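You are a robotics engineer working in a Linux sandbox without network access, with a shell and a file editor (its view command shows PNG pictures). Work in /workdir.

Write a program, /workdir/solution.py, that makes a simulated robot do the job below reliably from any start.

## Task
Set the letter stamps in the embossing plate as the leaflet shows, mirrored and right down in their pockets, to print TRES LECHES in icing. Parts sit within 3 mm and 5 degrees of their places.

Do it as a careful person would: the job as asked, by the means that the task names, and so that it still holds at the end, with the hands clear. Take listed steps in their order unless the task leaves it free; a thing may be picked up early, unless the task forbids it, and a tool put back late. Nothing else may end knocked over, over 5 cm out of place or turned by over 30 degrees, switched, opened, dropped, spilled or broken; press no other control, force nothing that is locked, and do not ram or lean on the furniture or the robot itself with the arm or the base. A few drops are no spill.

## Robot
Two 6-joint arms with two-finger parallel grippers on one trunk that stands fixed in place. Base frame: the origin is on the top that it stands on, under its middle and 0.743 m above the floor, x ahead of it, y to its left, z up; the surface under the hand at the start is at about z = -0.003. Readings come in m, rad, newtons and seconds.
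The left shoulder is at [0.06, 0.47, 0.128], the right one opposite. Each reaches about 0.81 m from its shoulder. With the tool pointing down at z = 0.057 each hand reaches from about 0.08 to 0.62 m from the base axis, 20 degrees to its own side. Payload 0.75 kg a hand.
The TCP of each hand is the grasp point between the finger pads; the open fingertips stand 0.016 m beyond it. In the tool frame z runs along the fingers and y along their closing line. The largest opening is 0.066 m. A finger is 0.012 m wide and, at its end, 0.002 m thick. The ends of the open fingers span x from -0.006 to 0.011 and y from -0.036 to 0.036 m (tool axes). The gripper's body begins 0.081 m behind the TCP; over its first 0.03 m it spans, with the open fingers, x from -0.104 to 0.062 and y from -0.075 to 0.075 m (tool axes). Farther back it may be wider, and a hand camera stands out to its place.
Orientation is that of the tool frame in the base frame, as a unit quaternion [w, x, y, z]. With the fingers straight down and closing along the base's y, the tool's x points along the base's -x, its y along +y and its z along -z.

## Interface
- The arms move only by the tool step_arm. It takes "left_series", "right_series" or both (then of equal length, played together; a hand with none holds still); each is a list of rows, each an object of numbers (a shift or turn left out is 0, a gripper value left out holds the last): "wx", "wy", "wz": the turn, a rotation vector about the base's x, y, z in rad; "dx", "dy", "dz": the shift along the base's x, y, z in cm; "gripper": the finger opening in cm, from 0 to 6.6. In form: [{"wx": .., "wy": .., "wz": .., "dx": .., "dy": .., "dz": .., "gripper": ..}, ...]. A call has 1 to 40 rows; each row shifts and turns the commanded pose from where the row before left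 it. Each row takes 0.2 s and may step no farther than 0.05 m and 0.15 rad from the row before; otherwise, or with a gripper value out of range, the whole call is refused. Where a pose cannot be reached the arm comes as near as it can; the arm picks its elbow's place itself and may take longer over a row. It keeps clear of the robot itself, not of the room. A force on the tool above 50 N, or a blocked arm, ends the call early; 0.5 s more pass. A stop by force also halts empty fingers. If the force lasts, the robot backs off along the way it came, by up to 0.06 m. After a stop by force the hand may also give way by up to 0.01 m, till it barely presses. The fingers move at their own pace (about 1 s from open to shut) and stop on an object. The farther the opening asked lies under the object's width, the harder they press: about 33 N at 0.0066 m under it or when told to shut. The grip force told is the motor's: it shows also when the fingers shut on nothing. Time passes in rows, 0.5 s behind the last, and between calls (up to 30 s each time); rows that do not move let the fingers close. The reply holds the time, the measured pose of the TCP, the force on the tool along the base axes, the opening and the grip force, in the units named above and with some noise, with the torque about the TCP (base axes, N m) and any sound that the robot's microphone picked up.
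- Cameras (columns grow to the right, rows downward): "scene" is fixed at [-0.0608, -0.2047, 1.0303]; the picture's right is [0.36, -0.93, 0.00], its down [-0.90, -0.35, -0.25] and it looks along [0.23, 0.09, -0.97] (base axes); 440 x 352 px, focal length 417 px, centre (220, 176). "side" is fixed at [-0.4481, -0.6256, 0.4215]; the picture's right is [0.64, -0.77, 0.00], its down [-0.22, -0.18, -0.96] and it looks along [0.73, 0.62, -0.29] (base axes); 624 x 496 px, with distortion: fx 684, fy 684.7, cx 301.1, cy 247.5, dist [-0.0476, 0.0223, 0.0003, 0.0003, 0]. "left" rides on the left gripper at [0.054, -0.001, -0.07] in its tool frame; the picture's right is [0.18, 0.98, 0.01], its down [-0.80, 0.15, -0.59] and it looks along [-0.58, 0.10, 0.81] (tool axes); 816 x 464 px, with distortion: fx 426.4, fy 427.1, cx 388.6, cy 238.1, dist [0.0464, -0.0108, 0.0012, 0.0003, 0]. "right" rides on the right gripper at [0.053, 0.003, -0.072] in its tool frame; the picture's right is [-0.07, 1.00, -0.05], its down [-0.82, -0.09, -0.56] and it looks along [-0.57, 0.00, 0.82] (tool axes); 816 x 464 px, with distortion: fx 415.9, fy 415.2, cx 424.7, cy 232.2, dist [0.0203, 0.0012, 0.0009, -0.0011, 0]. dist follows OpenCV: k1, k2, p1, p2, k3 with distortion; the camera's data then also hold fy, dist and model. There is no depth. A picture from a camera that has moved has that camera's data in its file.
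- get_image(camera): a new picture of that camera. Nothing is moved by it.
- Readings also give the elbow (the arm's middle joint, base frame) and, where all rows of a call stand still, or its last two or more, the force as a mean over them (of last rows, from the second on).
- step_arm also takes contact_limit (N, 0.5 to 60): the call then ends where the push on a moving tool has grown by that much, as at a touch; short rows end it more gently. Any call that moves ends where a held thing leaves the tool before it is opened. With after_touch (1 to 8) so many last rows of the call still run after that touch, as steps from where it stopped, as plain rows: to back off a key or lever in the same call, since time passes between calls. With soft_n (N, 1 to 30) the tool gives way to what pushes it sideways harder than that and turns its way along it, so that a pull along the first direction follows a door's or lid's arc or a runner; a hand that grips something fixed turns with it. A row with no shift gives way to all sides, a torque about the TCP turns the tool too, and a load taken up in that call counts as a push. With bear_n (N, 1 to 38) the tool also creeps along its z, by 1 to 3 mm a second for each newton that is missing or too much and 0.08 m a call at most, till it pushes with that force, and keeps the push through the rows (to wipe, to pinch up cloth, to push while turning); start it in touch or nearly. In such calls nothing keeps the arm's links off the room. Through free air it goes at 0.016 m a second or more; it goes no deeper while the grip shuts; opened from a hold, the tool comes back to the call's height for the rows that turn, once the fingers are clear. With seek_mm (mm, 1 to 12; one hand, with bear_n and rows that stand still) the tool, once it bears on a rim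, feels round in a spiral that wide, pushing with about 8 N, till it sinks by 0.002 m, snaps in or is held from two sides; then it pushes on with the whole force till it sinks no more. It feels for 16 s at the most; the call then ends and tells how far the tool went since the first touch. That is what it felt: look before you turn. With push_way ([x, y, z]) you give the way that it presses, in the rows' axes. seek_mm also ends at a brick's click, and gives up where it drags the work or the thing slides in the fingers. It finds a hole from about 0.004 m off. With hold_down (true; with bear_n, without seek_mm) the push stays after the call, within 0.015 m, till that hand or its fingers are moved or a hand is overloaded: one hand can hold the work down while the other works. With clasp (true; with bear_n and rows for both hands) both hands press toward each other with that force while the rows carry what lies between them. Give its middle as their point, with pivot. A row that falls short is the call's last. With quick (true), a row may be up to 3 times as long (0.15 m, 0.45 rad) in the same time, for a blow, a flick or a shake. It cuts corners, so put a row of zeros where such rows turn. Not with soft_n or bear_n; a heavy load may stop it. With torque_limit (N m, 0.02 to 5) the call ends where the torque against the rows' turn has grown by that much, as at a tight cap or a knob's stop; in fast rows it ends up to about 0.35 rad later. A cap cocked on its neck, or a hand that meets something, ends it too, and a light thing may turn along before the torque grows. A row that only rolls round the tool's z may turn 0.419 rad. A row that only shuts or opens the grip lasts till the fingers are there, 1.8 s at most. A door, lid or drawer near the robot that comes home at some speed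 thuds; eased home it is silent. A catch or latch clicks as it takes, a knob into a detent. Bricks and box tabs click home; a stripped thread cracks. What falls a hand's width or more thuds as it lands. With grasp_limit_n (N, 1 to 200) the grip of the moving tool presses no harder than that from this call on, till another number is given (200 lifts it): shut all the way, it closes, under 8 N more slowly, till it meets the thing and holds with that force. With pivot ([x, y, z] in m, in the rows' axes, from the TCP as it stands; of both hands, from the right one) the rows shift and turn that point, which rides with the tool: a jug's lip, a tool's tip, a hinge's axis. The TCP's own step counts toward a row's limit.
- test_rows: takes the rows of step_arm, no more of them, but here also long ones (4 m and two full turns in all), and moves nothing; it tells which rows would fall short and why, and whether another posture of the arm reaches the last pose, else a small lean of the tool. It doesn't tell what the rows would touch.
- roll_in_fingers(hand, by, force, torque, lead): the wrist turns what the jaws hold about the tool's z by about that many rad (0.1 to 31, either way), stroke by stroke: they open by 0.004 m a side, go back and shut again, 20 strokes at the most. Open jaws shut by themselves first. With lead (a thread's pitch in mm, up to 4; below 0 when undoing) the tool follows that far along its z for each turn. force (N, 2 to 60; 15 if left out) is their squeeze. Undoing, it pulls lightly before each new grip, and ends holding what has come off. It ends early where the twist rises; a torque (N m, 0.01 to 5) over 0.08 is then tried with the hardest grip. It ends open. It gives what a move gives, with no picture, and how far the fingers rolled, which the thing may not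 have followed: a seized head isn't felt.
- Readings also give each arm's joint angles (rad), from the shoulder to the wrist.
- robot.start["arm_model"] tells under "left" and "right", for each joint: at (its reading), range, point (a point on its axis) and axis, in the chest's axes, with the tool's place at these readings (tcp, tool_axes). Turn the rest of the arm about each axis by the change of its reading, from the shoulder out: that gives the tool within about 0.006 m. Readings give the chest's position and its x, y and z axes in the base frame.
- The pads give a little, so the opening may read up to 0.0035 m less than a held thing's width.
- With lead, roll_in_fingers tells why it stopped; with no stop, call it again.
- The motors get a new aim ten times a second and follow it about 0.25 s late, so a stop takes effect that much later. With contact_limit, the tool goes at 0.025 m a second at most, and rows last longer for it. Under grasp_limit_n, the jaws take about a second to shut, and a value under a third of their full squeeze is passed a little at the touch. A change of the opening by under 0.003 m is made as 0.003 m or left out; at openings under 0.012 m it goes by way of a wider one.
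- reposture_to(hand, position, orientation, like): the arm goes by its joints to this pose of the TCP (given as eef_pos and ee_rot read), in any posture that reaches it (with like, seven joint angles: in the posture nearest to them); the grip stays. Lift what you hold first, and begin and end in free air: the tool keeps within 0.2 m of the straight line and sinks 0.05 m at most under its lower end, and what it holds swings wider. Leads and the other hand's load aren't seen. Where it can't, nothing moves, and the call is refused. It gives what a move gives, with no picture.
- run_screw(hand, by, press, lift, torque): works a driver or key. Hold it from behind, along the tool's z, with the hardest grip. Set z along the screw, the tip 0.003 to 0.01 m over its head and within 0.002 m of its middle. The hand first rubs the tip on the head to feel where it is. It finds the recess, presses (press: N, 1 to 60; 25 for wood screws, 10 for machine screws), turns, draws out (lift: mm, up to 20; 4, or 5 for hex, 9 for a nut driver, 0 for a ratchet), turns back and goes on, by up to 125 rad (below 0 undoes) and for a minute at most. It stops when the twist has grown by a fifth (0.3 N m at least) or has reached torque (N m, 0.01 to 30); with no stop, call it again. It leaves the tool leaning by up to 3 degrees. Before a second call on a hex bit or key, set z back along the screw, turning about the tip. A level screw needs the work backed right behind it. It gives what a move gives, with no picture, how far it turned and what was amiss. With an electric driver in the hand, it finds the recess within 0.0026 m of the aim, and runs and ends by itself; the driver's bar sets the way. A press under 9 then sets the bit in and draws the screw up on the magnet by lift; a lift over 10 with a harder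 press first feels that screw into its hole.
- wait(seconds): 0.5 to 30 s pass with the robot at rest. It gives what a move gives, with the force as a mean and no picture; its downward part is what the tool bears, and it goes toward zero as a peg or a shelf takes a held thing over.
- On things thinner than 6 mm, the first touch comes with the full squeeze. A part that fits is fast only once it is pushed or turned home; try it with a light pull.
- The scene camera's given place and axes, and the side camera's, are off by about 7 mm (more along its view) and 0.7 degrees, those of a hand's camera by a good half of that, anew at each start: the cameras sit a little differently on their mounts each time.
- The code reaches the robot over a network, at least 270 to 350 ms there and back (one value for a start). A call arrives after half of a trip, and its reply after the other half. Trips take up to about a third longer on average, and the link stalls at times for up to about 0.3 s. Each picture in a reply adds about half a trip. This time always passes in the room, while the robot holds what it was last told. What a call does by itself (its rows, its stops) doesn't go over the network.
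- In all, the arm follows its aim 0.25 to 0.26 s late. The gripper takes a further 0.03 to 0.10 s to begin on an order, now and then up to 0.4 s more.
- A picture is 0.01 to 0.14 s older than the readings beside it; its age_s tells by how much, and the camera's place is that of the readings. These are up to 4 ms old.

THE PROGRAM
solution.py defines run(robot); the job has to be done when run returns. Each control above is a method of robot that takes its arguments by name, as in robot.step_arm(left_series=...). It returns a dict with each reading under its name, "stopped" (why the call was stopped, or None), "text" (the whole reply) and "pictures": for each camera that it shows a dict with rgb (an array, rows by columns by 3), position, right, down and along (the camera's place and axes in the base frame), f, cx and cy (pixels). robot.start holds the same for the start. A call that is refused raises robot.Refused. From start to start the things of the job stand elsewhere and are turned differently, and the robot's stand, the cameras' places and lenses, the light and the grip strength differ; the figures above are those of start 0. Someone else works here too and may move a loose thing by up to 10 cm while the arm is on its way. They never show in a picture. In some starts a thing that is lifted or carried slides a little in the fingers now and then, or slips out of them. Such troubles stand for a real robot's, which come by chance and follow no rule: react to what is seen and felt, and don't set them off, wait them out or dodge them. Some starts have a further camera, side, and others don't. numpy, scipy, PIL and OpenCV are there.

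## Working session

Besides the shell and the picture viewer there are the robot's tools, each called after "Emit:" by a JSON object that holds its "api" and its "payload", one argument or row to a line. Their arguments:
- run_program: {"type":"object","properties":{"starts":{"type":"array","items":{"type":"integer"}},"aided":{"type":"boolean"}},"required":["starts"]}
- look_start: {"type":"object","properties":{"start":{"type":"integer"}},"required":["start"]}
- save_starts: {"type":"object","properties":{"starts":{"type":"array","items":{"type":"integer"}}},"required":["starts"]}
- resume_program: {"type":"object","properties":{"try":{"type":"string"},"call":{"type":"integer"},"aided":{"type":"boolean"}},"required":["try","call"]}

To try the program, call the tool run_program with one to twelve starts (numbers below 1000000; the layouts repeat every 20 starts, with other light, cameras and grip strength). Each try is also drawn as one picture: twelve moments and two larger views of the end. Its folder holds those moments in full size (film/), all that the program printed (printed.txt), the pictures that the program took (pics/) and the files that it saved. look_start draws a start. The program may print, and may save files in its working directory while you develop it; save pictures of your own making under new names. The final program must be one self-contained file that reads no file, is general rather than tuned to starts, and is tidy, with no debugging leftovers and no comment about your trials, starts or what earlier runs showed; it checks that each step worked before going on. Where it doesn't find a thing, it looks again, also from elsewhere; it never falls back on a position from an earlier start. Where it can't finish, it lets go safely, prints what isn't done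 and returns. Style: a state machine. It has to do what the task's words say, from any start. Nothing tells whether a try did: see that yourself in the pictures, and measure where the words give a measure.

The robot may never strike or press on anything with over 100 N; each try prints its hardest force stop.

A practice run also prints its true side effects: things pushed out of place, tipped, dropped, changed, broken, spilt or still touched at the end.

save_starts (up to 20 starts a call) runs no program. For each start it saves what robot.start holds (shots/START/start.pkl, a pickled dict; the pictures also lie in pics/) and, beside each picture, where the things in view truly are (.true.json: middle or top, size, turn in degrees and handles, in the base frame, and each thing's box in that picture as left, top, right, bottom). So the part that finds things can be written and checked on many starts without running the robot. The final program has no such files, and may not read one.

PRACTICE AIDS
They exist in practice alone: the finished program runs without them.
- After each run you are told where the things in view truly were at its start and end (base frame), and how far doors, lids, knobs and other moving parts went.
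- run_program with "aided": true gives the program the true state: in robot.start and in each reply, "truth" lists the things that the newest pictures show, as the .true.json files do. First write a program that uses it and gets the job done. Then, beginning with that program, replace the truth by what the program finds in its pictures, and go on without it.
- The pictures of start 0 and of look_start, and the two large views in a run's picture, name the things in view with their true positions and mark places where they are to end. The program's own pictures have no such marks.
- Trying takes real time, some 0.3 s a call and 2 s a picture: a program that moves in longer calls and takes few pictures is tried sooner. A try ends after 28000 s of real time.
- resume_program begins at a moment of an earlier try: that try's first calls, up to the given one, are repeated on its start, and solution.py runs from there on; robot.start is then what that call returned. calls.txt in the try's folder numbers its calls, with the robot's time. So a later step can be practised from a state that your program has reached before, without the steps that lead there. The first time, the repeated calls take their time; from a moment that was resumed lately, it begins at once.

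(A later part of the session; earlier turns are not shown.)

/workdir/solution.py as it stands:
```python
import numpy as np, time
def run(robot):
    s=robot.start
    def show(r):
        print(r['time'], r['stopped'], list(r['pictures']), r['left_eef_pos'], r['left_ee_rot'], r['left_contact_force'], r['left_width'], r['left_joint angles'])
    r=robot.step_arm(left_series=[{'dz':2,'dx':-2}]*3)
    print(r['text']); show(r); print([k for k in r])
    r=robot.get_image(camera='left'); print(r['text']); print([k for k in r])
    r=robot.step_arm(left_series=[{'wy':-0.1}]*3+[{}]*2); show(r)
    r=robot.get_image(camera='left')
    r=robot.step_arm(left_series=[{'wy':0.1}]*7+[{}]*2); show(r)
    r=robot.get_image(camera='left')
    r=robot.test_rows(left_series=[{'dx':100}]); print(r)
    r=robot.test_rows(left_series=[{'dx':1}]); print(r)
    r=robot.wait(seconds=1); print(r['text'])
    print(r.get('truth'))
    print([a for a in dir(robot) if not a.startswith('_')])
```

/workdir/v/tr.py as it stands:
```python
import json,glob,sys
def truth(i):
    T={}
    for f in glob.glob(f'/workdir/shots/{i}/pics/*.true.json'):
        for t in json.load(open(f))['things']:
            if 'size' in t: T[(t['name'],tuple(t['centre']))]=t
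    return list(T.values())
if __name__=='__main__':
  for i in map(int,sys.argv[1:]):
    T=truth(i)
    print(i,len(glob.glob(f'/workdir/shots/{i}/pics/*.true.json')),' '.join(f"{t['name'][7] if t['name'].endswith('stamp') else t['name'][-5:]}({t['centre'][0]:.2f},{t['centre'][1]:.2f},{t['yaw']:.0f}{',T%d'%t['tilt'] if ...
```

Emit:
{"api": "run_program", "payload": {
  "starts": [0],
  "aided": true
}}

```text
start 0: the program ran to its end; ended at 10 s after 9 calls; force stops 0; side effects: none; picture: runs/003_start0/film.png
truly, at the start (base frame, m): embossing plate middle [0.223, 0.034, 0.007], turned -87.0 degrees; letter t stamp middle [0.24, 0.236, 0.015], turned 53.0 degrees; letter r stamp middle [0.249, -0.244, 0.016], turned 23.0 degrees; letter e stamp middle [0.19, -0.393, 0.007], turned -49.0 degrees; letter s stamp middle [0.14, 0.311, 0.016], turned -60.0 degrees; letter l stamp middle [0.21, 0.38, 0.015], turned -97.0 degrees; letter e stamp middle [0.316, -0.323, 0.009], turned 80.0 degrees; letter c stamp middle [0.272, 0.208, 0.016], turned 127.0 degrees; letter h stamp middle [0.14, -0.229, 0.015], turned -91.0 degrees; letter e stamp middle [0.227, 0.333, 0.015], turned -66.0 degrees; letter s stamp middle [0.304, -0.167, 0.016], turned -3.0 degrees; embosser leaflet middle [0.47, -0.034, 0.139], turned -98.0 degrees; letter a stamp middle [0.145, -0.167, 0.016], turned 85.0 degrees; letter p stamp middle [0.165, 0.228, 0.016], turned -91.0 degrees; letter board middle [0.196, -0.233, 0.001], turned -95.0 degrees; stamp board middle [0.231, 0.28, 0.001], turned -99.0 degrees
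truly, at the end (base frame, m): embossing plate middle [0.223, 0.034, 0.007], turned -87.0 degrees; letter t stamp middle [0.24, 0.236, 0.015], turned 53.0 degrees; letter r stamp middle [0.249, -0.244, 0.016], turned 23.0 degrees; letter e stamp middle [0.19, -0.393, 0.007], turned -49.0 degrees; letter s stamp middle [0.14, 0.311, 0.016], turned -60.0 degrees; letter l stamp middle [0.21, 0.38, 0.015], turned -97.0 degrees; letter e stamp middle [0.316, -0.323, 0.009], turned 80.0 degrees; letter c stamp middle [0.272, 0.208, 0.016], turned 127.0 degrees; letter h stamp middle [0.14, -0.229, 0.015], turned -91.0 degrees; letter e stamp middle [0.227, 0.333, 0.015], turned -66.0 degrees; letter s stamp middle [0.304, -0.167, 0.016], turned -3.0 degrees; embosser leaflet middle [0.47, -0.034, 0.139], turned -98.0 degrees; letter a stamp middle [0.145, -0.167, 0.016], turned 85.0 degrees; letter p stamp middle [0.165, 0.228, 0.016], turned -91.0 degrees; letter board middle [0.196, -0.233, 0.001], turned -95.0 degrees; stamp board middle [0.231, 0.28, 0.001], turned -99.0 degrees
 0.539]
right_elbow: [0.0759, -0.4611, 0.433]
chest position: [-0.0001, 0.0001, 0.128]
chest axes: [[1.0, 0.0, 0.0], [0.0, 1.0, 0.0], [0.0, 0.0, 1.0]]
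[{'name': 'embossing plate', 'centre': [0.223, 0.034, 0.007], 'size': [0.196, 0.12, 0.019], 'yaw': -87.0, 'tilt': 0, 'foot_top_z': [-0.003, 0.016]}, {'name': 'letter t stamp', 'centre': [0.24, 0.236, 0.015], 'size': [0.02, 0.024, 0.02], 'yaw': 53.0, 'tilt': 0, 'foot_top_z': [0.006, 0.025]}, {'name': 'letter r stamp', 'centre': [0.249, -0.244, 0.016], 'size': [0.02, 0.024, 0.02], 'yaw': 23.0, 'tilt': 0, 'foot_top_z': [0.006, 0.026]}, {'name': 'letter e stamp', 'centre': [0.19, -0.393, 0.007], 'size': [0.02, 0.024, 0.02], 'yaw': -49.0, 'tilt': 0, 'foot_top_z': [-0.003, 0.017]}, {'name': 'letter s stamp', 'centre': [0.14, 0.311, 0.016], 'size': [0.02, 0.024, 0.02], 'yaw': -60.0, 'tilt': 0, 'foot_top_z': [0.006, 0.026]}, {'name': 'letter l stamp', 'centre': [0.21, 0.38, 0.015], 'size': [0.02, 0.024, 0.02], 'yaw': -97.0, 'tilt': 0, 'foot_top_z': [0.006, 0.025]}, {'name': 'letter e stamp', 'centre': [0.316, -0.323, 0.009], 'size': [0.02, 0.024, 0.02], 'yaw': 80.0, 'tilt': 90, 'foot_top_z': [-0.003, 0.021]}, {'name': 'letter c stamp', 'centre': [0.272, 0.208, 0.016], 'size': [0.02, 0.024, 0.02], 'yaw': 127.0, 'tilt': 0, 'foot_top_z': [0.006, 0.026]}, {'name': 'letter h stamp', 'centre': [0.14, -0.229, 0.015], 'size': [0.02, 0.024, 0.02], 'yaw': -91.0, 'tilt': 0, 'foot_top_z': [0.006, 0.025]}, {'name': 'letter e stamp', 'centre': [0.227, 0.333, 0.015], 'size': [0.02, 0.024, 0.02], 'yaw': -66.0, 'tilt': 0, 'foot_top_z': [0.006, 0.025]}, {'name': 'letter s stamp', 'centre': [0.304, -0.167, 0.016], 'size': [0.02, 0.024, 0.02], 'yaw': -3.0, 'tilt': 0, 'foot_top_z': [0.006, 0.026]}, {'name': 'embosser leaflet', 'centre': [0.47, -0.034, 0.139], 'size': [0.449, 0.206, 0.284], 'yaw': -98.0, 'tilt': 0, 'foot_top_z': [-0.003, 0.281]}, {'name': 'letter a stamp', 'centre': [0.145, -0.167, 0.016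], 'size': [0.02, 0.024, 0.02], 'yaw': 85.0, 'tilt': 0, 'foot_top_z': [0.006, 0.026]}, {'name': 'letter p stamp', 'centre': [0.165, 0.228, 0.016], 'size': [0.02, 0.024, 0.02], 'yaw': -91.0, 'tilt': 0, 'foot_top_z': [0.006, 0.026]}, {'name': 'letter board', 'centre': [0.196, -0.233, 0.001], 'size': [0.207, 0.207, 0.008], 'yaw': -95.0, 'tilt': 0, 'foot_top_z': [-0.003, 0.006]}, {'name': 'stamp board', 'centre': [0.231, 0.28, 0.001], 'size': [0.207, 0.207, 0.008], 'yaw': -99.0, 'tilt': 0, 'foot_top_z': [-0.003, 0.006]}]
['Refused', 'start']
```

```bash
cd /workdir; ls -R runs/003_start0; cut -c1-700 runs/003_start0/printed.txt | grep -v "^right_" | head -80; cat runs/003_start0/calls.txt | cut -c1-200
```

```text
runs/003_start0:
calls.txt
film
film.png
pics
printed.txt
solution.py

runs/003_start0/film:
00_0s.png
01_0s.png
02_0s.png
03_6s.png
04_6s.png
05_6s.png
06_6s.png
07_6s.png
08_6s.png
09_10s.png
10_10s.png
11_10s.png

runs/003_start0/pics:
000_left.json
000_left.png
000_right.json
000_right.png
000_scene.json
000_scene.png
000_side.json
000_side.png
002_left.json
002_left.png
004_left.json
004_left.png
007_left.json
007_left.png
time: 1.3
left_eef_pos: [0.2278, 0.0195, 0.2888]
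left_ee_rot: [-0.002, 0.004, 1.0, 0.004]
left_contact_force: [-5.1, 13.8, -6.8]
left_torque: [-0.11, -0.15, 0.0]
left_width: 0.066
left_gripper_force: 0.2
left_joint angles: [1.213, 0.627, 0.0, 0.412, 0.002, 2.114, 1.204]
left_elbow: [0.138, 0.26, 0.3359]
left joints allow a turn about the tool's z of: [4.189, -1.745]
chest position: [-0.0001, 0.0001, 0.128]
chest axes: [[1.0, 0.0, 0.0], [0.0, 1.0, 0.0], [0.0, 0.0, 1.0]]
1.3 None [] [0.2278, 0.0195, 0.2888] [-0.002, 0.004, 1.0, 0.004] [-5.1, 13.8, -6.8] 0.066 [1.213, 0.627, 0.0, 0.412, 0.002, 2.114, 1.204]
['stopped', 'text', 'time', 'left_eef_pos', 'left_ee_rot', 'left_contact_force', 'left_torque', 'left_width', 'left_gripper_force', 'left_joint angles', 'left_elbow', 'right_eef_pos', 'right_ee_rot', 'right_contact_force', 'right_torque', 'right_width', 'right_gripper_force', 'right_joint angles', 'right_elbow', "left joints allow a turn about the tool's z of", 'chest position', 'chest axes', 'truth', 'pictures']
taken
['stopped', 'text', 'taken', 'truth', 'pictures']
3.7 None [] [0.2276, 0.0157, 0.2793] [0.143, 0.006, 0.99, 0.015] [5.2, -20.3, 9.0] 0.066 [1.333, 0.483, 0.0, 0.731, -0.298, 1.873, 1.222]
6.3 None [] [0.2265, 0.0187, 0.2798] [-0.054, 0.002, 0.998, 0.009] [-0.1, 2.2, -4.0] 0.066 [1.178, 0.682, 0.0, 0.346, 0.113, 2.169, 1.234]
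{'stopped': None, 'text': 'left hand would fall short: row 1 (row 1: joint 5 at its end (1 is at the shoulder); short by 0.991 m and 0.0 rad; no clear posture reaches the last pose from here)', 'left hand would fall short': 'row 1 (row 1: joint 5 at its end (1 is at the shoulder); short by 0.991 m and 0.0 rad; no clear posture reaches the last pose from here)', 'truth': [{'name': 'embossing plate', 'centre': [0.223, 0.034, 0.007], 'size': [0.196, 0.12, 0.019], 'yaw': -87.0, 'tilt': 0, 'foot_top_z': [-0.003, 0.016]}, {'name': 'letter t stamp', 'centre': [0.24, 0.236, 0.015], 'size': [0.02, 0.024, 0.02], 'yaw': 53.0, 'tilt': 0, 'foot_top_z': [0.006, 0.025]}, {'name': 'letter r stamp', 'centre'
{'stopped': None, 'text': 'every row is in reach', 'every row is in reach': '', 'truth': [{'name': 'embossing plate', 'centre': [0.223, 0.034, 0.007], 'size': [0.196, 0.12, 0.019], 'yaw': -87.0, 'tilt': 0, 'foot_top_z': [-0.003, 0.016]}, {'name': 'letter t stamp', 'centre': [0.24, 0.236, 0.015], 'size': [0.02, 0.024, 0.02], 'yaw': 53.0, 'tilt': 0, 'foot_top_z': [0.006, 0.025]}, {'name': 'letter r stamp', 'centre': [0.249, -0.244, 0.016], 'size': [0.02, 0.024, 0.02], 'yaw': 23.0, 'tilt': 0, 'foot_top_z': [0.006, 0.026]}, {'name': 'letter e stamp', 'centre': [0.19, -0.393, 0.007], 'size': [0.02, 0.024, 0.02], 'yaw': -49.0, 'tilt': 0, 'foot_top_z': [-0.003, 0.017]}, {'name': 'letter s stamp', '
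time: 9.4
left_eef_pos: [0.2265, 0.0193, 0.2812]
left_ee_rot: [-0.054, 0.002, 0.999, 0.008]
left_contact_force: [-3.0, 5.6, -6.3]
left_mean force: [-2.22, 5.05, -5.43]
left_torque: [-0.22, -0.15, 0.11]
left_width: 0.066
left_gripper_force: 0.1
left_joint angles: [1.178, 0.682, 0.0, 0.34, 0.115, 2.173, 1.236]
left_elbow: [0.1499, 0.2531, 0.323]
chest position: [-0.0001, 0.0001, 0.128]
chest axes: [[1.0, 0.0, 0.0], [0.0, 1.0, 0.0], [0.0, 0.0, 1.0]]
[{'name': 'embossing plate', 'centre': [0.223, 0.034, 0.007], 'size': [0.196, 0.12, 0.019], 'yaw': -87.0, 'tilt': 0, 'foot_top_z': [-0.003, 0.016]}, {'name': 'letter t stamp', 'centre': [0.24, 0.236, 0.015], 'size': [0.02, 0.024, 0.02], 'yaw': 53.0, 'tilt': 0, 'foot_top_z': [0.006, 0.025]}, {'name': 'letter r stamp', 'centre': [0.249, -0.244, 0.016], 'size': [0.02, 0.024, 0.02], 'yaw': 23.0, 'tilt': 0, 'foot_top_z': [0.006, 0.026]}, {'name': 'letter e stamp', 'centre': [0.19, -0.393, 0.007], 'size': [0.02, 0.024, 0.02], 'yaw': -49.0, 'tilt': 0, 'foot_top_z': [-0.003, 0.017]}, {'name': 'letter s stamp', 'centre': [0.14, 0.311, 0.016], 'size': [0.02, 0.024, 0.02], 'yaw': -60.0, 'tilt': 0, 'foo
['Refused', 'start']
1 1.3 s step_arm
2 1.7 s get_image
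3 3.7 s step_arm
4 4.0 s get_image
5 6.3 s step_arm
6 6.6 s get_image
7 7.2 s test_rows
8 7.5 s test_rows
9 9.4 s wait
```

View /workdir/runs/003_start0/film.png

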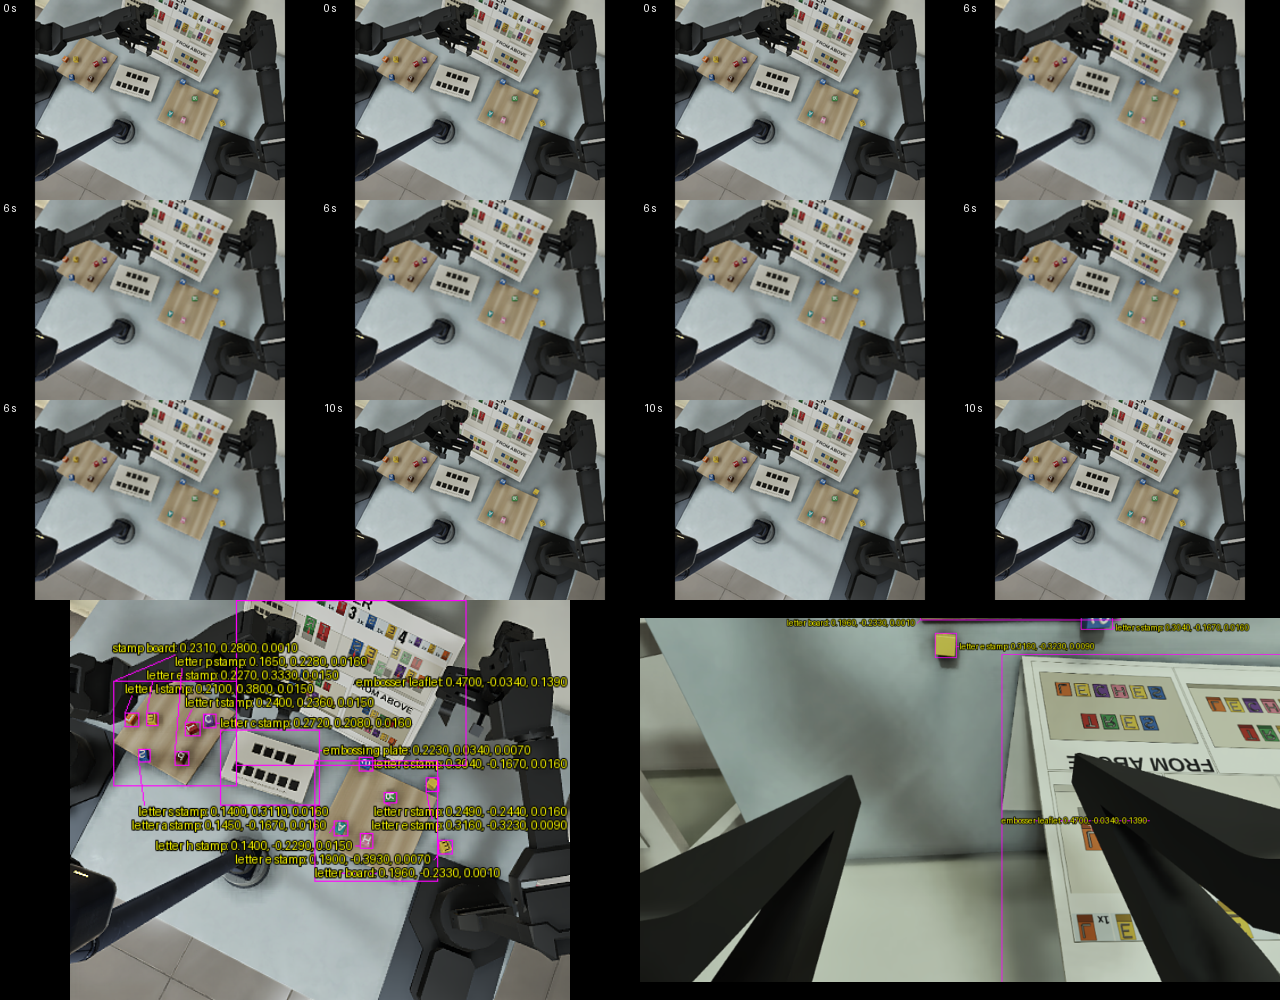

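```bash
cd /workdir; cat > v/leaf.py <<'E'
import pickle,cv2,numpy as np,sys
sys.path.insert(0,'v')
from tr import truth
def proj(p,P):
    Rm=np.array([p['right'],p['down'],p['along']]);c=(P-p['position'])@Rm.T
    x,y=c[...,0]/c[...,2],c[...,1]/c[...,2];d=p.get('dist',np.zeros(5));r2=x*x+y*y;k=1+d[0]*r2+d[1]*r2*r2
    return np.stack([p['f']*(x*k)+p['cx'],p.get('fy',p['f'])*y*k+p['cy']],-1)
out=[]
for i in range(20):
    s=pickle.load(open(f'shots/{i}/start.pkl','rb'))
    t=[t for t in truth(i) if 'leaflet' in t['name']]
    if not t: continue
    t=t[0];a=np.radians(t['yaw']);ex=np.array([np.cos(a),np.sin(a),0]);ey=np.array([-np.sin(a),np.cos(a),0])
    u,v=np.meshgrid(np.linspace(-.5,.5,480),np.linspace(.5,-.5,370))
    P=np.array(t['centre'])+u[...,None]*t['size'][0]*ex+v[...,None]*(t['size'][1]*ey+[0,0,t['size'][2]])
    p=s['pictures']['side'];m=proj(p,P).astype(np.float32)
    out.append((-np.linalg.norm(m[0,0]-m[0,-1]),i,cv2.remap(p['rgb'][:,:,::-1],m,None,cv2.INTER_CUBIC)))
out.sort(key=lambda o:o[0]);print([o[1] for o in out])
cv2.imwrite('v/leaf.png',np.vstack([np.hstack([o[2] for o in out[j*3:j*3+3]]) for j in range(2)]))
E
python3 v/leaf.py
```

```text
[18, 5, 0, 12, 11, 7, 10, 19, 4, 1, 9, 14, 3, 16, 15, 13, 6, 2, 8]
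```

View /workdir/v/leaf.png

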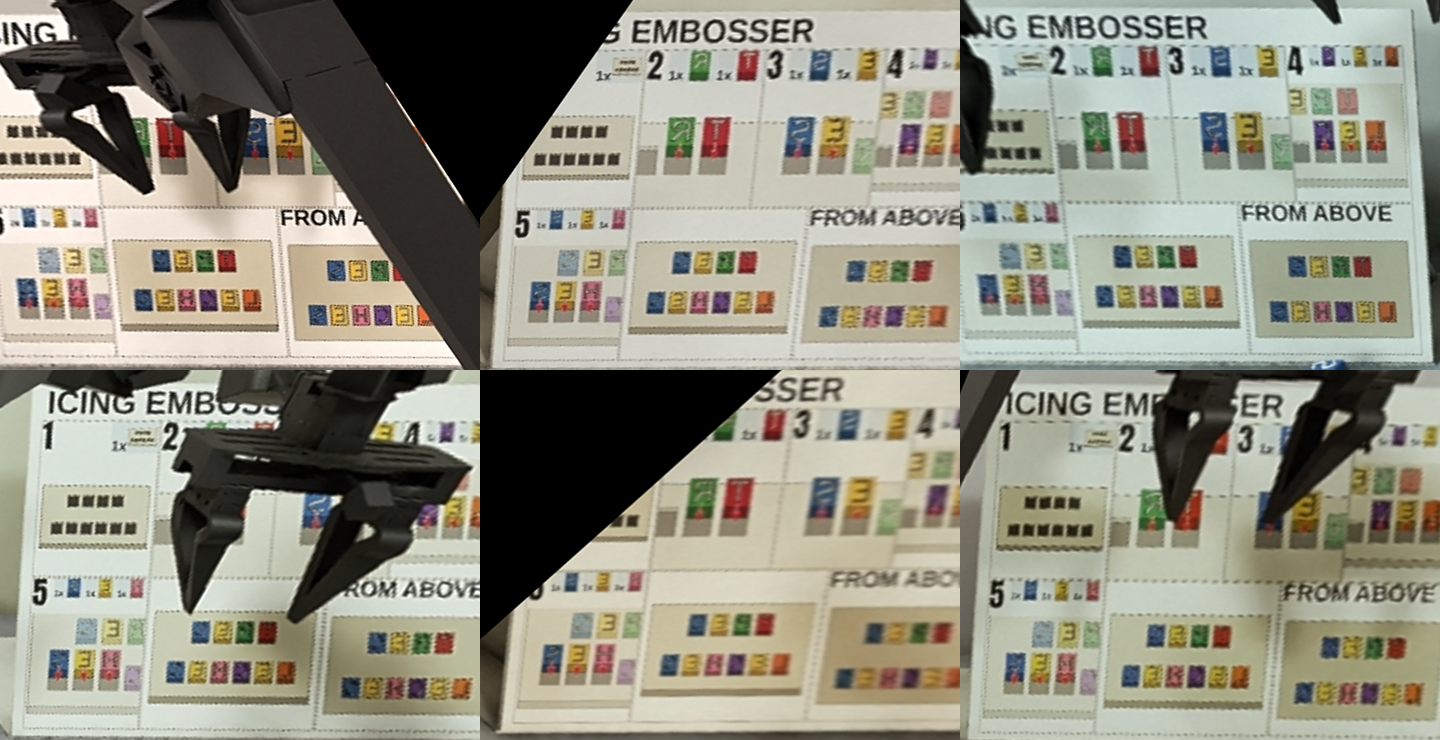

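```bash
cd /workdir; mkdir -p exp
cat > exp/base.py <<'E'
import numpy as np, pickle, time
from scipy.spatial.transform import Rotation as Rot
LOG=[]
class Rec:
    def __init__(s,robot):
        s.r=robot; s.start=robot.start; s.Refused=robot.Refused; s.last=robot.start
        LOG.append(('start',{},robot.start))
    def __getattr__(s,n):
        def f(**k):
            r=getattr(s.r,n)(**k); LOG.append((n,k,r))
            if 'left_eef_pos' in r: s.last=r
            return r
        return f
    def save(s): pickle.dump(LOG,open('log.pkl','wb'))
def pose(r,h):
    q=r[h+'_ee_rot']; return np.array(r[h+'_eef_pos']),Rot.from_quat([*q[1:],q[0]])
def down(yaw,tilt=0): return Rot.from_euler('z',yaw,degrees=True)*Rot.from_euler('y',180+tilt,degrees=True)
class Arm:
    def __init__(s,robot,h):
        s.r=robot;s.h=h;s.p,s.R=pose(robot.start,h)
    def go(s,p=None,R=None,g=None,still=0,step=0.03,**k):
        p=s.p if p is None else np.array(p,float);R=s.R if R is None else R
        w=(R*s.R.inv()).as_rotvec();d=p-s.p
        n=int(max(1,np.ceil(np.linalg.norm(d)/step),np.ceil(np.linalg.norm(w)/0.12)))
        row=dict(zip(['dx','dy','dz','wx','wy','wz'],map(float,[*(d*100/n),*(w/n)])))
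        if g is not None: row['gripper']=g
        r=s.r.step_arm(**{s.h+'_series':[row]*n+[{}]*still},**k);s.p,s.R=p,R
        s.show(r);return r
    def show(s,r):
        pm,Rm=pose(r,s.h);h=s.h
        print(len(LOG)-1,r['time'],h[0],'cmd',np.round(s.p*1000,1),'err',np.round((pm-s.p)*1000,1),np.round(np.degrees((Rm*s.R.inv()).as_rotvec()),1),'F',r[h+'_contact_force'],'w',r[h+'_width'],r[h+'_gripper_force'],r['stopped'] or '')
    def pic(s,c=None): 
        r=s.r.get_image(camera=c or s.h); print(len(LOG)-1,'pic',c or s.h); return r
E
cat > exp/e1.py <<'E'
def run(robot):
    r=Rec(robot);t0=time.time()
    try:
        pl=[t for t in robot.start['truth'] if 'plate' in t['name']][0];c=np.array(pl['centre']);y=pl['yaw']
        L=Arm(r,'left')
        L.go([c[0],c[1]+0.05,0.2],down(y));L.pic()
        L.go([c[0],c[1]+0.05,0.15]);L.pic()
        L.go([c[0],c[1]+0.05,0.10]);L.pic()
        L.go([c[0],c[1]+0.04,0.07]);L.pic()
        for ax in range(3):
            for d in [1,1,1,1,1,1,-1,-1,-1,-1,-1,-1,-1,-1,1,1]:
                e=np.zeros(3);e[ax]=d*0.001;L.go(L.p+e)
                if len(LOG)%3==0: L.pic()
        L.show(r.wait(seconds=2));L.pic()
        L.go();L.go();
        L.go(g=2.4,still=4);L.pic()
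        L.go(g=0,still=4);L.pic()
        L.go(g=6.6,still=4)
        L.go([c[0]-0.02,c[1],0.08],down(y+90));L.pic()
        L.go([c[0],c[1]-0.04,0.08],down(y+179));L.pic()
        L.go([c[0]-0.02,c[1],0.08],down(y+90));L.pic()
        L.go([c[0],c[1]+0.04,0.08],down(y));L.pic()
        L.go([c[0],c[1]+0.0,0.08],down(y,20));L.pic()
        L.go([c[0],c[1]+0.06,0.08],down(y,-20));L.pic()
        L.go([c[0]+0.02,c[1],0.08],down(y-90));L.pic()
        L.pic('side');L.pic('scene')
    finally: r.save();print('real',time.time()-t0)
E
cat exp/base.py exp/e1.py > solution.py
```

```text
(no output)
```

Emit:
{"api": "run_program", "payload": {
  "starts": [0],
  "aided": true
}}

```text
start 0: the program ran to its end; ended at 114 s after 104 calls; force stops 0; side effects: none; picture: runs/004_start0/film.png
truly, at the start (base frame, m): embossing plate middle [0.223, 0.034, 0.007], turned -87.0 degrees; letter t stamp middle [0.24, 0.236, 0.015], turned 53.0 degrees; letter r stamp middle [0.249, -0.244, 0.016], turned 23.0 degrees; letter e stamp middle [0.19, -0.393, 0.007], turned -49.0 degrees; letter s stamp middle [0.14, 0.311, 0.016], turned -60.0 degrees; letter l stamp middle [0.21, 0.38, 0.015], turned -97.0 degrees; letter e stamp middle [0.316, -0.323, 0.009], turned 80.0 degrees; letter c stamp middle [0.272, 0.208, 0.016], turned 127.0 degrees; letter h stamp middle [0.14, -0.229, 0.015], turned -91.0 degrees; letter e stamp middle [0.227, 0.333, 0.015], turned -66.0 degrees; letter s stamp middle [0.304, -0.167, 0.016], turned -3.0 degrees; embosser leaflet middle [0.47, -0.034, 0.139], turned -98.0 degrees; letter a stamp middle [0.145, -0.167, 0.016], turned 85.0 degrees; letter p stamp middle [0.165, 0.228, 0.016], turned -91.0 degrees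; letter board middle [0.196, -0.233, 0.001], turned -95.0 degrees; stamp board middle [0.231, 0.28, 0.001], turned -99.0 degrees
truly, at the end (base frame, m): embossing plate middle [0.223, 0.034, 0.007], turned -87.0 degrees; letter t stamp middle [0.24, 0.236, 0.015], turned 53.0 degrees; letter r stamp middle [0.249, -0.244, 0.016], turned 23.0 degrees; letter e stamp middle [0.19, -0.393, 0.007], turned -49.0 degrees; letter s stamp middle [0.14, 0.311, 0.016], turned -60.0 degrees; letter l stamp middle [0.21, 0.38, 0.015], turned -97.0 degrees; letter e stamp middle [0.316, -0.323, 0.009], turned 80.0 degrees; letter c stamp middle [0.272, 0.208, 0.016], turned 127.0 degrees; letter h stamp middle [0.14, -0.229, 0.015], turned -91.0 degrees; letter e stamp middle [0.227, 0.333, 0.015], turned -66.0 degrees; letter s stamp middle [0.304, -0.167, 0.016], turned -3.0 degrees; letter p stamp middle [0.165, 0.228, 0.016], turned -91.0 degrees; embosser leaflet middle [0.47, -0.034, 0.139], turned -98.0 degrees; letter a stamp middle [0.145, -0.167, 0.016], turned 85.0 degrees; stamp board middle [0.231, 0.28, 0.001], turned -99.0 degrees; letter board middle [0.196, -0.233, 0.001], turned -95.0 degrees
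  1.7 -0.2] F [-2.1, 4.2, -3.0] w 0.066 0.0 
66 pic left
67 62.7 l cmd [223.  74.  74.] err [-0.8  6.  -1.1] [ 1.1  1.7 -0.2] F [1.5, -1.7, -2.1] w 0.066 0.0 
68 63.8 l cmd [223.  74.  73.] err [-0.6  5.5 -0.1] [ 1.   1.6 -0.2] F [1.0, -2.9, -1.2] w 0.066 0.0 
69 pic left
70 65.5 l cmd [223.  74.  72.] err [-0.4  5.1  0.9] [ 0.9  1.6 -0.2] F [0.1, -0.5, -1.1] w 0.066 0.0 
71 66.5 l cmd [223.  74.  71.] err [-0.3  4.4  1.8] [ 0.7  1.4 -0.2] F [-0.4, 0.4, -0.4] w 0.066 0.0 
72 pic left
73 68.1 l cmd [223.  74.  70.] err [0.  4.3 3. ] [ 0.5  1.4 -0.2] F [0.6, -0.3, 1.2] w 0.066 0.0 
74 69.2 l cmd [223.  74.  69.] err [0.2 3.3 4.1] [ 0.3  1.3 -0.1] F [2.4, -3.4, 1.9] w 0.066 0.1 
75 pic left
76 70.8 l cmd [223.  74.  68.] err [0.3 3.  5.1] [ 0.2  1.4 -0.1] F [0.0, 1.5, 2.1] w 0.066 0.0 
77 71.9 l cmd [223.  74.  69.] err [0.4 2.8 4.1] [ 0.2  1.2 -0.1] F [-0.1, -1.3, 1.6] w 0.066 0.1 
78 pic left
79 73.5 l cmd [223.  74.  70.] err [0.4 2.8 3.1] [ 0.2  1.2 -0.1] F [-0.3, -1.5, -1.0] w 0.066 0.0 
80 76.3 l cmd [223.  74.  70.] err [0.4 2.8 3.1] [ 0.2  1.2 -0.1] F [0.3, -0.3, -0.5] w 0.066 0.0 
81 pic left
82 78.0 l cmd [223.  74.  70.] err [0.4 2.8 3.1] [ 0.2  1.2 -0.1] F [0.6, 0.0, 0.1] w 0.066 0.1 
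83 79.0 l cmd [223.  74.  70.] err [0.4 2.8 3.1] [ 0.2  1.2 -0.1] F [-0.4, -1.3, -0.8] w 0.066 0.1 
84 81.4 l cmd [223.  74.  70.] err [-0.1  2.6  3.1] [ 0.1  1.5 -0.1] F [1.3, -1.8, 0.4] w 0.0239 0.0 
85 pic left
86 84.4 l cmd [223.  74.  70.] err [-0.1  2.6  3.1] [ 0.1  1.5 -0.1] F [1.8, -3.1, 1.2] w 0.0 25.4 
87 pic left
88 87.6 l cmd [223.  74.  70.] err [-0.1  2.6  3.1] [ 0.1  1.5 -0.1] F [1.2, -2.8, 1.1] w 0.0656 0.0 
89 91.3 l cmd [203.  34.  80.] err [0.8 4.3 3.2] [-0.3 -0.1 -0.1] F [-3.1, 11.1, -1.7] w 0.0656 0.1 
90 pic left
91 95.4 l cmd [223.  -6.  80.] err [-2.5  2.9  2.8] [ 1.6 -0.9 -0.4] F [-4.3, 13.5, -1.8] w 0.0656 0.0 
92 pic left
93 99.4 l cmd [203.  34.  80.] err [ 0.8  2.7 -4.8] [ 0.8 -0.1  0.4] F [5.0, -13.4, -0.2] w 0.0656 0.0 
94 pic left
95 103.8 l cmd [223.  74.  80.] err [-1.7  2.4 -2.9] [ 1.   1.7 -0.1] F [4.7, -11.6, -1.3] w 0.0656 0.1 
96 pic left
97 105.8 l cmd [223.  34.  80.] err [-0.7  4.3  2.5] [0.1 1.8 0.4] F [-4.6, 12.7, -1.8] w 0.0656 0.2 
98 pic left
99 108.4 l cmd [223.  94.  80.] err [-1.1  2.2 -1.1] [ 1.3  1.8 -0.9] F [4.7, -9.3, -0.6] w 0.0656 0.2 
100 pic left
101 112.6 l cmd [243.  34.  80.] err [-1.4  4.7  3.3] [1.9 1.1 0.4] F [-4.4, 10.7, -1.4] w 0.0656 0.0 
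102 pic left
103 pic side
104 pic scene
real 88.13281035423279
```

```bash
cd /workdir; d=$(ls -d runs/* | tail -1); ls $d; cat $d/printed.txt | grep -v pic
```

```text
calls.txt
film
film.png
log.pkl
pics
printed.txt
solution.py
1 3.4 l cmd [223.  84. 200.] err [ 1.8 -0.2 -1.8] [1.1 1.8 0.2] F [5.8, -12.6, 4.6] w 0.066 0.2 
3 5.2 l cmd [223.  84. 150.] err [1.  1.2 6.1] [0.1 1.3 0.1] F [2.0, -3.0, 2.9] w 0.066 0.0 
5 7.0 l cmd [223.  84. 100.] err [1.  1.4 8. ] [-0.2  1.1  0.1] F [-0.4, -1.4, 4.1] w 0.066 0.1 
7 8.8 l cmd [223.  74.  70.] err [1.9 2.7 8.2] [-0.   1.1 -0.2] F [1.1, -0.8, 4.2] w 0.066 0.1 
9 10.5 l cmd [224.  74.  70.] err [0.7 2.7 7. ] [ 0.   1.2 -0.2] F [0.3, 0.3, 3.7] w 0.066 0.0 
10 11.6 l cmd [225.  74.  70.] err [-0.4  2.8  5.7] [ 0.1  1.1 -0.2] F [-1.6, 3.6, 2.0] w 0.066 0.0 
11 12.6 l cmd [226.  74.  70.] err [-1.4  2.8  5.7] [ 0.1  1.1 -0.2] F [-2.0, 4.3, 1.0] w 0.066 0.0 
13 14.2 l cmd [227.  74.  70.] err [-2.4  2.8  5.7] [ 0.1  1.1 -0.2] F [-0.5, 2.8, 2.5] w 0.066 0.1 
14 15.2 l cmd [228.  74.  70.] err [-2.8  3.3  5.8] [ 0.1  1.1 -0.2] F [-1.5, 3.1, 2.2] w 0.066 0.1 
16 16.8 l cmd [229.  74.  70.] err [-2.9  3.7  4.5] [ 0.3  1.3 -0.2] F [-3.1, 5.9, 0.9] w 0.066 0.1 
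17 17.9 l cmd [228.  74.  70.] err [-1.4  3.9  4.5] [ 0.3  1.3 -0.2] F [-1.6, 5.4, 1.6] w 0.066 0.0 
19 19.5 l cmd [227.  74.  70.] err [-0.4  3.9  4.5] [ 0.3  1.3 -0.2] F [-2.8, 5.4, 1.4] w 0.066 0.1 
20 20.6 l cmd [226.  74.  70.] err [0.6 3.9 4.5] [ 0.3  1.3 -0.2] F [0.4, 0.5, 0.6] w 0.066 0.1 
22 22.2 l cmd [225.  74.  70.] err [1.4 3.8 4.5] [ 0.3  1.3 -0.2] F [-0.6, 1.9, 0.8] w 0.066 0.1 
23 23.2 l cmd [224.  74.  70.] err [1.1 3.4 4.3] [ 0.3  1.3 -0.2] F [-0.1, 0.0, 0.7] w 0.066 0.1 
25 24.9 l cmd [223.  74.  70.] err [1.  2.6 4.4] [ 0.3  1.3 -0.2] F [2.2, -3.6, 2.8] w 0.066 0.0 
26 26.0 l cmd [222.  74.  70.] err [2.  2.6 4.4] [ 0.3  1.3 -0.2] F [1.9, -5.0, 2.6] w 0.066 0.0 
28 27.6 l cmd [221.  74.  70.] err [1.5 3.6 3.2] [ 0.5  1.3 -0.2] F [2.8, -6.3, 2.1] w 0.066 0.1 
29 28.6 l cmd [222.  74.  70.] err [0.5 3.6 3.1] [ 0.5  1.3 -0.2] F [2.3, -6.8, 2.0] w 0.066 0.0 
31 30.3 l cmd [223.  74.  70.] err [-0.5  3.6  3.1] [ 0.5  1.3 -0.2] F [0.4, -1.6, 0.4] w 0.066 0.1 
32 31.4 l cmd [223.  75.  70.] err [-0.5  2.6  3. ] [ 0.5  1.3 -0.2] F [3.4, -5.3, 1.2] w 0.066 0.1 
34 33.0 l cmd [223.  76.  70.] err [-0.8  2.4  1.8] [ 0.6  1.5 -0.2] F [3.0, -8.9, 0.8] w 0.066 0.1 
35 34.0 l cmd [223.  77.  70.] err [-1.3  2.4  0.6] [ 0.8  1.5 -0.2] F [2.9, -8.9, 0.4] w 0.066 0.1 
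37 35.6 l cmd [223.  78.  70.] err [-1.6  2.7 -1. ] [ 0.9  1.6 -0.2] F [3.7, -9.3, -0.7] w 0.066 0.0 
38 36.7 l cmd [223.  79.  70.] err [-2.2  2.4 -1.7] [ 1.   1.6 -0.2] F [4.3, -10.9, -1.0] w 0.066 0.1 
40 38.3 l cmd [223.  80.  70.] err [-1.6  2.2 -2.4] [ 1.1  1.6 -0.2] F [4.6, -11.6, -1.3] w 0.066 0.1 
41 39.4 l cmd [223.  79.  70.] err [-1.6  3.1 -2.4] [ 1.1  1.6 -0.2] F [5.3, -10.7, -1.2] w 0.066 0.1 
43 40.9 l cmd [223.  78.  70.] err [-1.6  4.1 -2.4] [ 1.1  1.6 -0.2] F [1.8, -6.1, -1.8] w 0.066 0.0 
44 42.0 l cmd [223.  77.  70.] err [-1.6  5.1 -2.4] [ 1.1  1.6 -0.2] F [0.4, -0.7, -1.8] w 0.066 0.0 
46 43.6 l cmd [223.  76.  70.] err [-1.4  5.9 -2.2] [ 1.   1.6 -0.2] F [-0.9, 3.4, -3.6] w 0.066 0.1 
47 44.7 l cmd [223.  75.  70.] err [-0.6  5.4 -0.3] [ 0.7  1.4 -0.3] F [-1.9, 6.4, -3.3] w 0.066 0.0 
49 46.3 l cmd [223.  74.  70.] err [-0.5  5.3  0.6] [ 0.6  1.5 -0.1] F [-3.2, 6.3, -1.4] w 0.066 0.0 
50 47.4 l cmd [223.  73.  70.] err [-0.5  6.2  0.7] [ 0.6  1.5 -0.1] F [-1.6, 7.2, -2.3] w 0.066 0.1 
52 49.1 l cmd [223.  72.  70.] err [0.  5.9 2.2] [ 0.5  1.3 -0.1] F [-2.7, 8.3, -0.9] w 0.066 0.0 
53 50.2 l cmd [223.  73.  70.] err [0.  4.9 2.2] [ 0.5  1.3 -0.1] F [-3.8, 8.2, -1.8] w 0.066 0.0 
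55 51.9 l cmd [223.  74.  70.] err [0.  3.9 2.2] [ 0.5  1.3 -0.1] F [-0.7, -0.7, 1.3] w 0.066 0.0 
56 53.0 l cmd [223.  74.  71.] err [0.  3.9 1.2] [ 0.5  1.3 -0.1] F [-0.4, 0.5, -1.2] w 0.066 0.1 
58 54.7 l cmd [223.  74.  72.] err [-0.5  5.   0.3] [ 0.7  1.4 -0.2] F [-1.8, 3.7, -2.5] w 0.066 0.1 
59 55.7 l cmd [223.  74.  73.] err [-0.6  5.3 -0.4] [ 0.9  1.6 -0.2] F [-2.1, 4.5, -4.0] w 0.066 0.1 
61 57.3 l cmd [223.  74.  74.] err [-0.6  5.6 -1.3] [ 1.   1.6 -0.2] F [-0.9, 3.5, -3.7] w 0.066 0.2 
62 58.4 l cmd [223.  74.  75.] err [-0.6  5.7 -2.3] [ 1.   1.6 -0.2] F [-1.1, 1.7, -3.8] w 0.066 0.1 
64 60.0 l cmd [223.  74.  76.] err [-0.8  6.1 -3.2] [ 1.1  1.7 -0.2] F [-0.7, 2.7, -4.4] w 0.066 0.1 
65 61.1 l cmd [223.  74.  75.] err [-0.8  6.  -2.1] [ 1.1  1.7 -0.2] F [-2.1, 4.2, -3.0] w 0.066 0.0 
67 62.7 l cmd [223.  74.  74.] err [-0.8  6.  -1.1] [ 1.1  1.7 -0.2] F [1.5, -1.7, -2.1] w 0.066 0.0 
68 63.8 l cmd [223.  74.  73.] err [-0.6  5.5 -0.1] [ 1.   1.6 -0.2] F [1.0, -2.9, -1.2] w 0.066 0.0 
70 65.5 l cmd [223.  74.  72.] err [-0.4  5.1  0.9] [ 0.9  1.6 -0.2] F [0.1, -0.5, -1.1] w 0.066 0.0 
71 66.5 l cmd [223.  74.  71.] err [-0.3  4.4  1.8] [ 0.7  1.4 -0.2] F [-0.4, 0.4, -0.4] w 0.066 0.0 
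73 68.1 l cmd [223.  74.  70.] err [0.  4.3 3. ] [ 0.5  1.4 -0.2] F [0.6, -0.3, 1.2] w 0.066 0.0 
74 69.2 l cmd [223.  74.  69.] err [0.2 3.3 4.1] [ 0.3  1.3 -0.1] F [2.4, -3.4, 1.9] w 0.066 0.1 
76 70.8 l cmd [223.  74.  68.] err [0.3 3.  5.1] [ 0.2  1.4 -0.1] F [0.0, 1.5, 2.1] w 0.066 0.0 
77 71.9 l cmd [223.  74.  69.] err [0.4 2.8 4.1] [ 0.2  1.2 -0.1] F [-0.1, -1.3, 1.6] w 0.066 0.1 
79 73.5 l cmd [223.  74.  70.] err [0.4 2.8 3.1] [ 0.2  1.2 -0.1] F [-0.3, -1.5, -1.0] w 0.066 0.0 
80 76.3 l cmd [223.  74.  70.] err [0.4 2.8 3.1] [ 0.2  1.2 -0.1] F [0.3, -0.3, -0.5] w 0.066 0.0 
82 78.0 l cmd [223.  74.  70.] err [0.4 2.8 3.1] [ 0.2  1.2 -0.1] F [0.6, 0.0, 0.1] w 0.066 0.1 
83 79.0 l cmd [223.  74.  70.] err [0.4 2.8 3.1] [ 0.2  1.2 -0.1] F [-0.4, -1.3, -0.8] w 0.066 0.1 
84 81.4 l cmd [223.  74.  70.] err [-0.1  2.6  3.1] [ 0.1  1.5 -0.1] F [1.3, -1.8, 0.4] w 0.0239 0.0 
86 84.4 l cmd [223.  74.  70.] err [-0.1  2.6  3.1] [ 0.1  1.5 -0.1] F [1.8, -3.1, 1.2] w 0.0 25.4 
88 87.6 l cmd [223.  74.  70.] err [-0.1  2.6  3.1] [ 0.1  1.5 -0.1] F [1.2, -2.8, 1.1] w 0.0656 0.0 
89 91.3 l cmd [203.  34.  80.] err [0.8 4.3 3.2] [-0.3 -0.1 -0.1] F [-3.1, 11.1, -1.7] w 0.0656 0.1 
91 95.4 l cmd [223.  -6.  80.] err [-2.5  2.9  2.8] [ 1.6 -0.9 -0.4] F [-4.3, 13.5, -1.8] w 0.0656 0.0 
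93 99.4 l cmd [203.  34.  80.] err [ 0.8  2.7 -4.8] [ 0.8 -0.1  0.4] F [5.0, -13.4, -0.2] w 0.0656 0.0 
95 103.8 l cmd [223.  74.  80.] err [-1.7  2.4 -2.9] [ 1.   1.7 -0.1] F [4.7, -11.6, -1.3] w 0.0656 0.1 
97 105.8 l cmd [223.  34.  80.] err [-0.7  4.3  2.5] [0.1 1.8 0.4] F [-4.6, 12.7, -1.8] w 0.0656 0.2 
99 108.4 l cmd [223.  94.  80.] err [-1.1  2.2 -1.1] [ 1.3  1.8 -0.9] F [4.7, -9.3, -0.6] w 0.0656 0.2 
101 112.6 l cmd [243.  34.  80.] err [-1.4  4.7  3.3] [1.9 1.1 0.4] F [-4.4, 10.7, -1.4] w 0.0656 0.0 
real 88.13281035423279
```

```bash
cd /workdir; cat > v/mont.py <<'E'
import pickle,cv2,numpy as np,sys,glob
def load(run):
    d=sorted(glob.glob(f'/workdir/runs/{int(run):03d}_*'))[0]; return pickle.load(open(d+'/log.pkl','rb'))
def rgb(p):
    im=p['rgb']
    return im if isinstance(im,np.ndarray) and im.ndim==3 else cv2.imdecode(np.frombuffer(im,np.uint8),1)
def grid(ims,cols,name='/workdir/v/m.png'):
    h=max(i.shape[0] for i in ims);w=max(i.shape[1] for i in ims)
    ims=[cv2.copyMakeBorder(i,0,h-i.shape[0],0,w-i.shape[1],0) for i in ims]
    while len(ims)%cols: ims.append(np.zeros_like(ims[0]))
    cv2.imwrite(name,np.vstack([np.hstack(ims[j:j+cols]) for j in range(0,len(ims),cols)]))
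if __name__=='__main__':
    L=load(sys.argv[1]);sc=float(sys.argv[2]);cols=int(sys.argv[3]);ims=[]
    for i in map(int,sys.argv[4:]):
        for p in L[i][2]['pictures'].values():
            im=cv2.resize(rgb(p)[:,:,::-1].copy(),None,fx=sc,fy=sc,interpolation=cv2.INTER_AREA);cv2.putText(im,str(i),(5,20),0,.7,(0,0,255),2);ims.append(im)
    grid(ims,cols)
E
python3 v/mont.py 4 1 2 6 85 87 90
```

```text
(no output)
```

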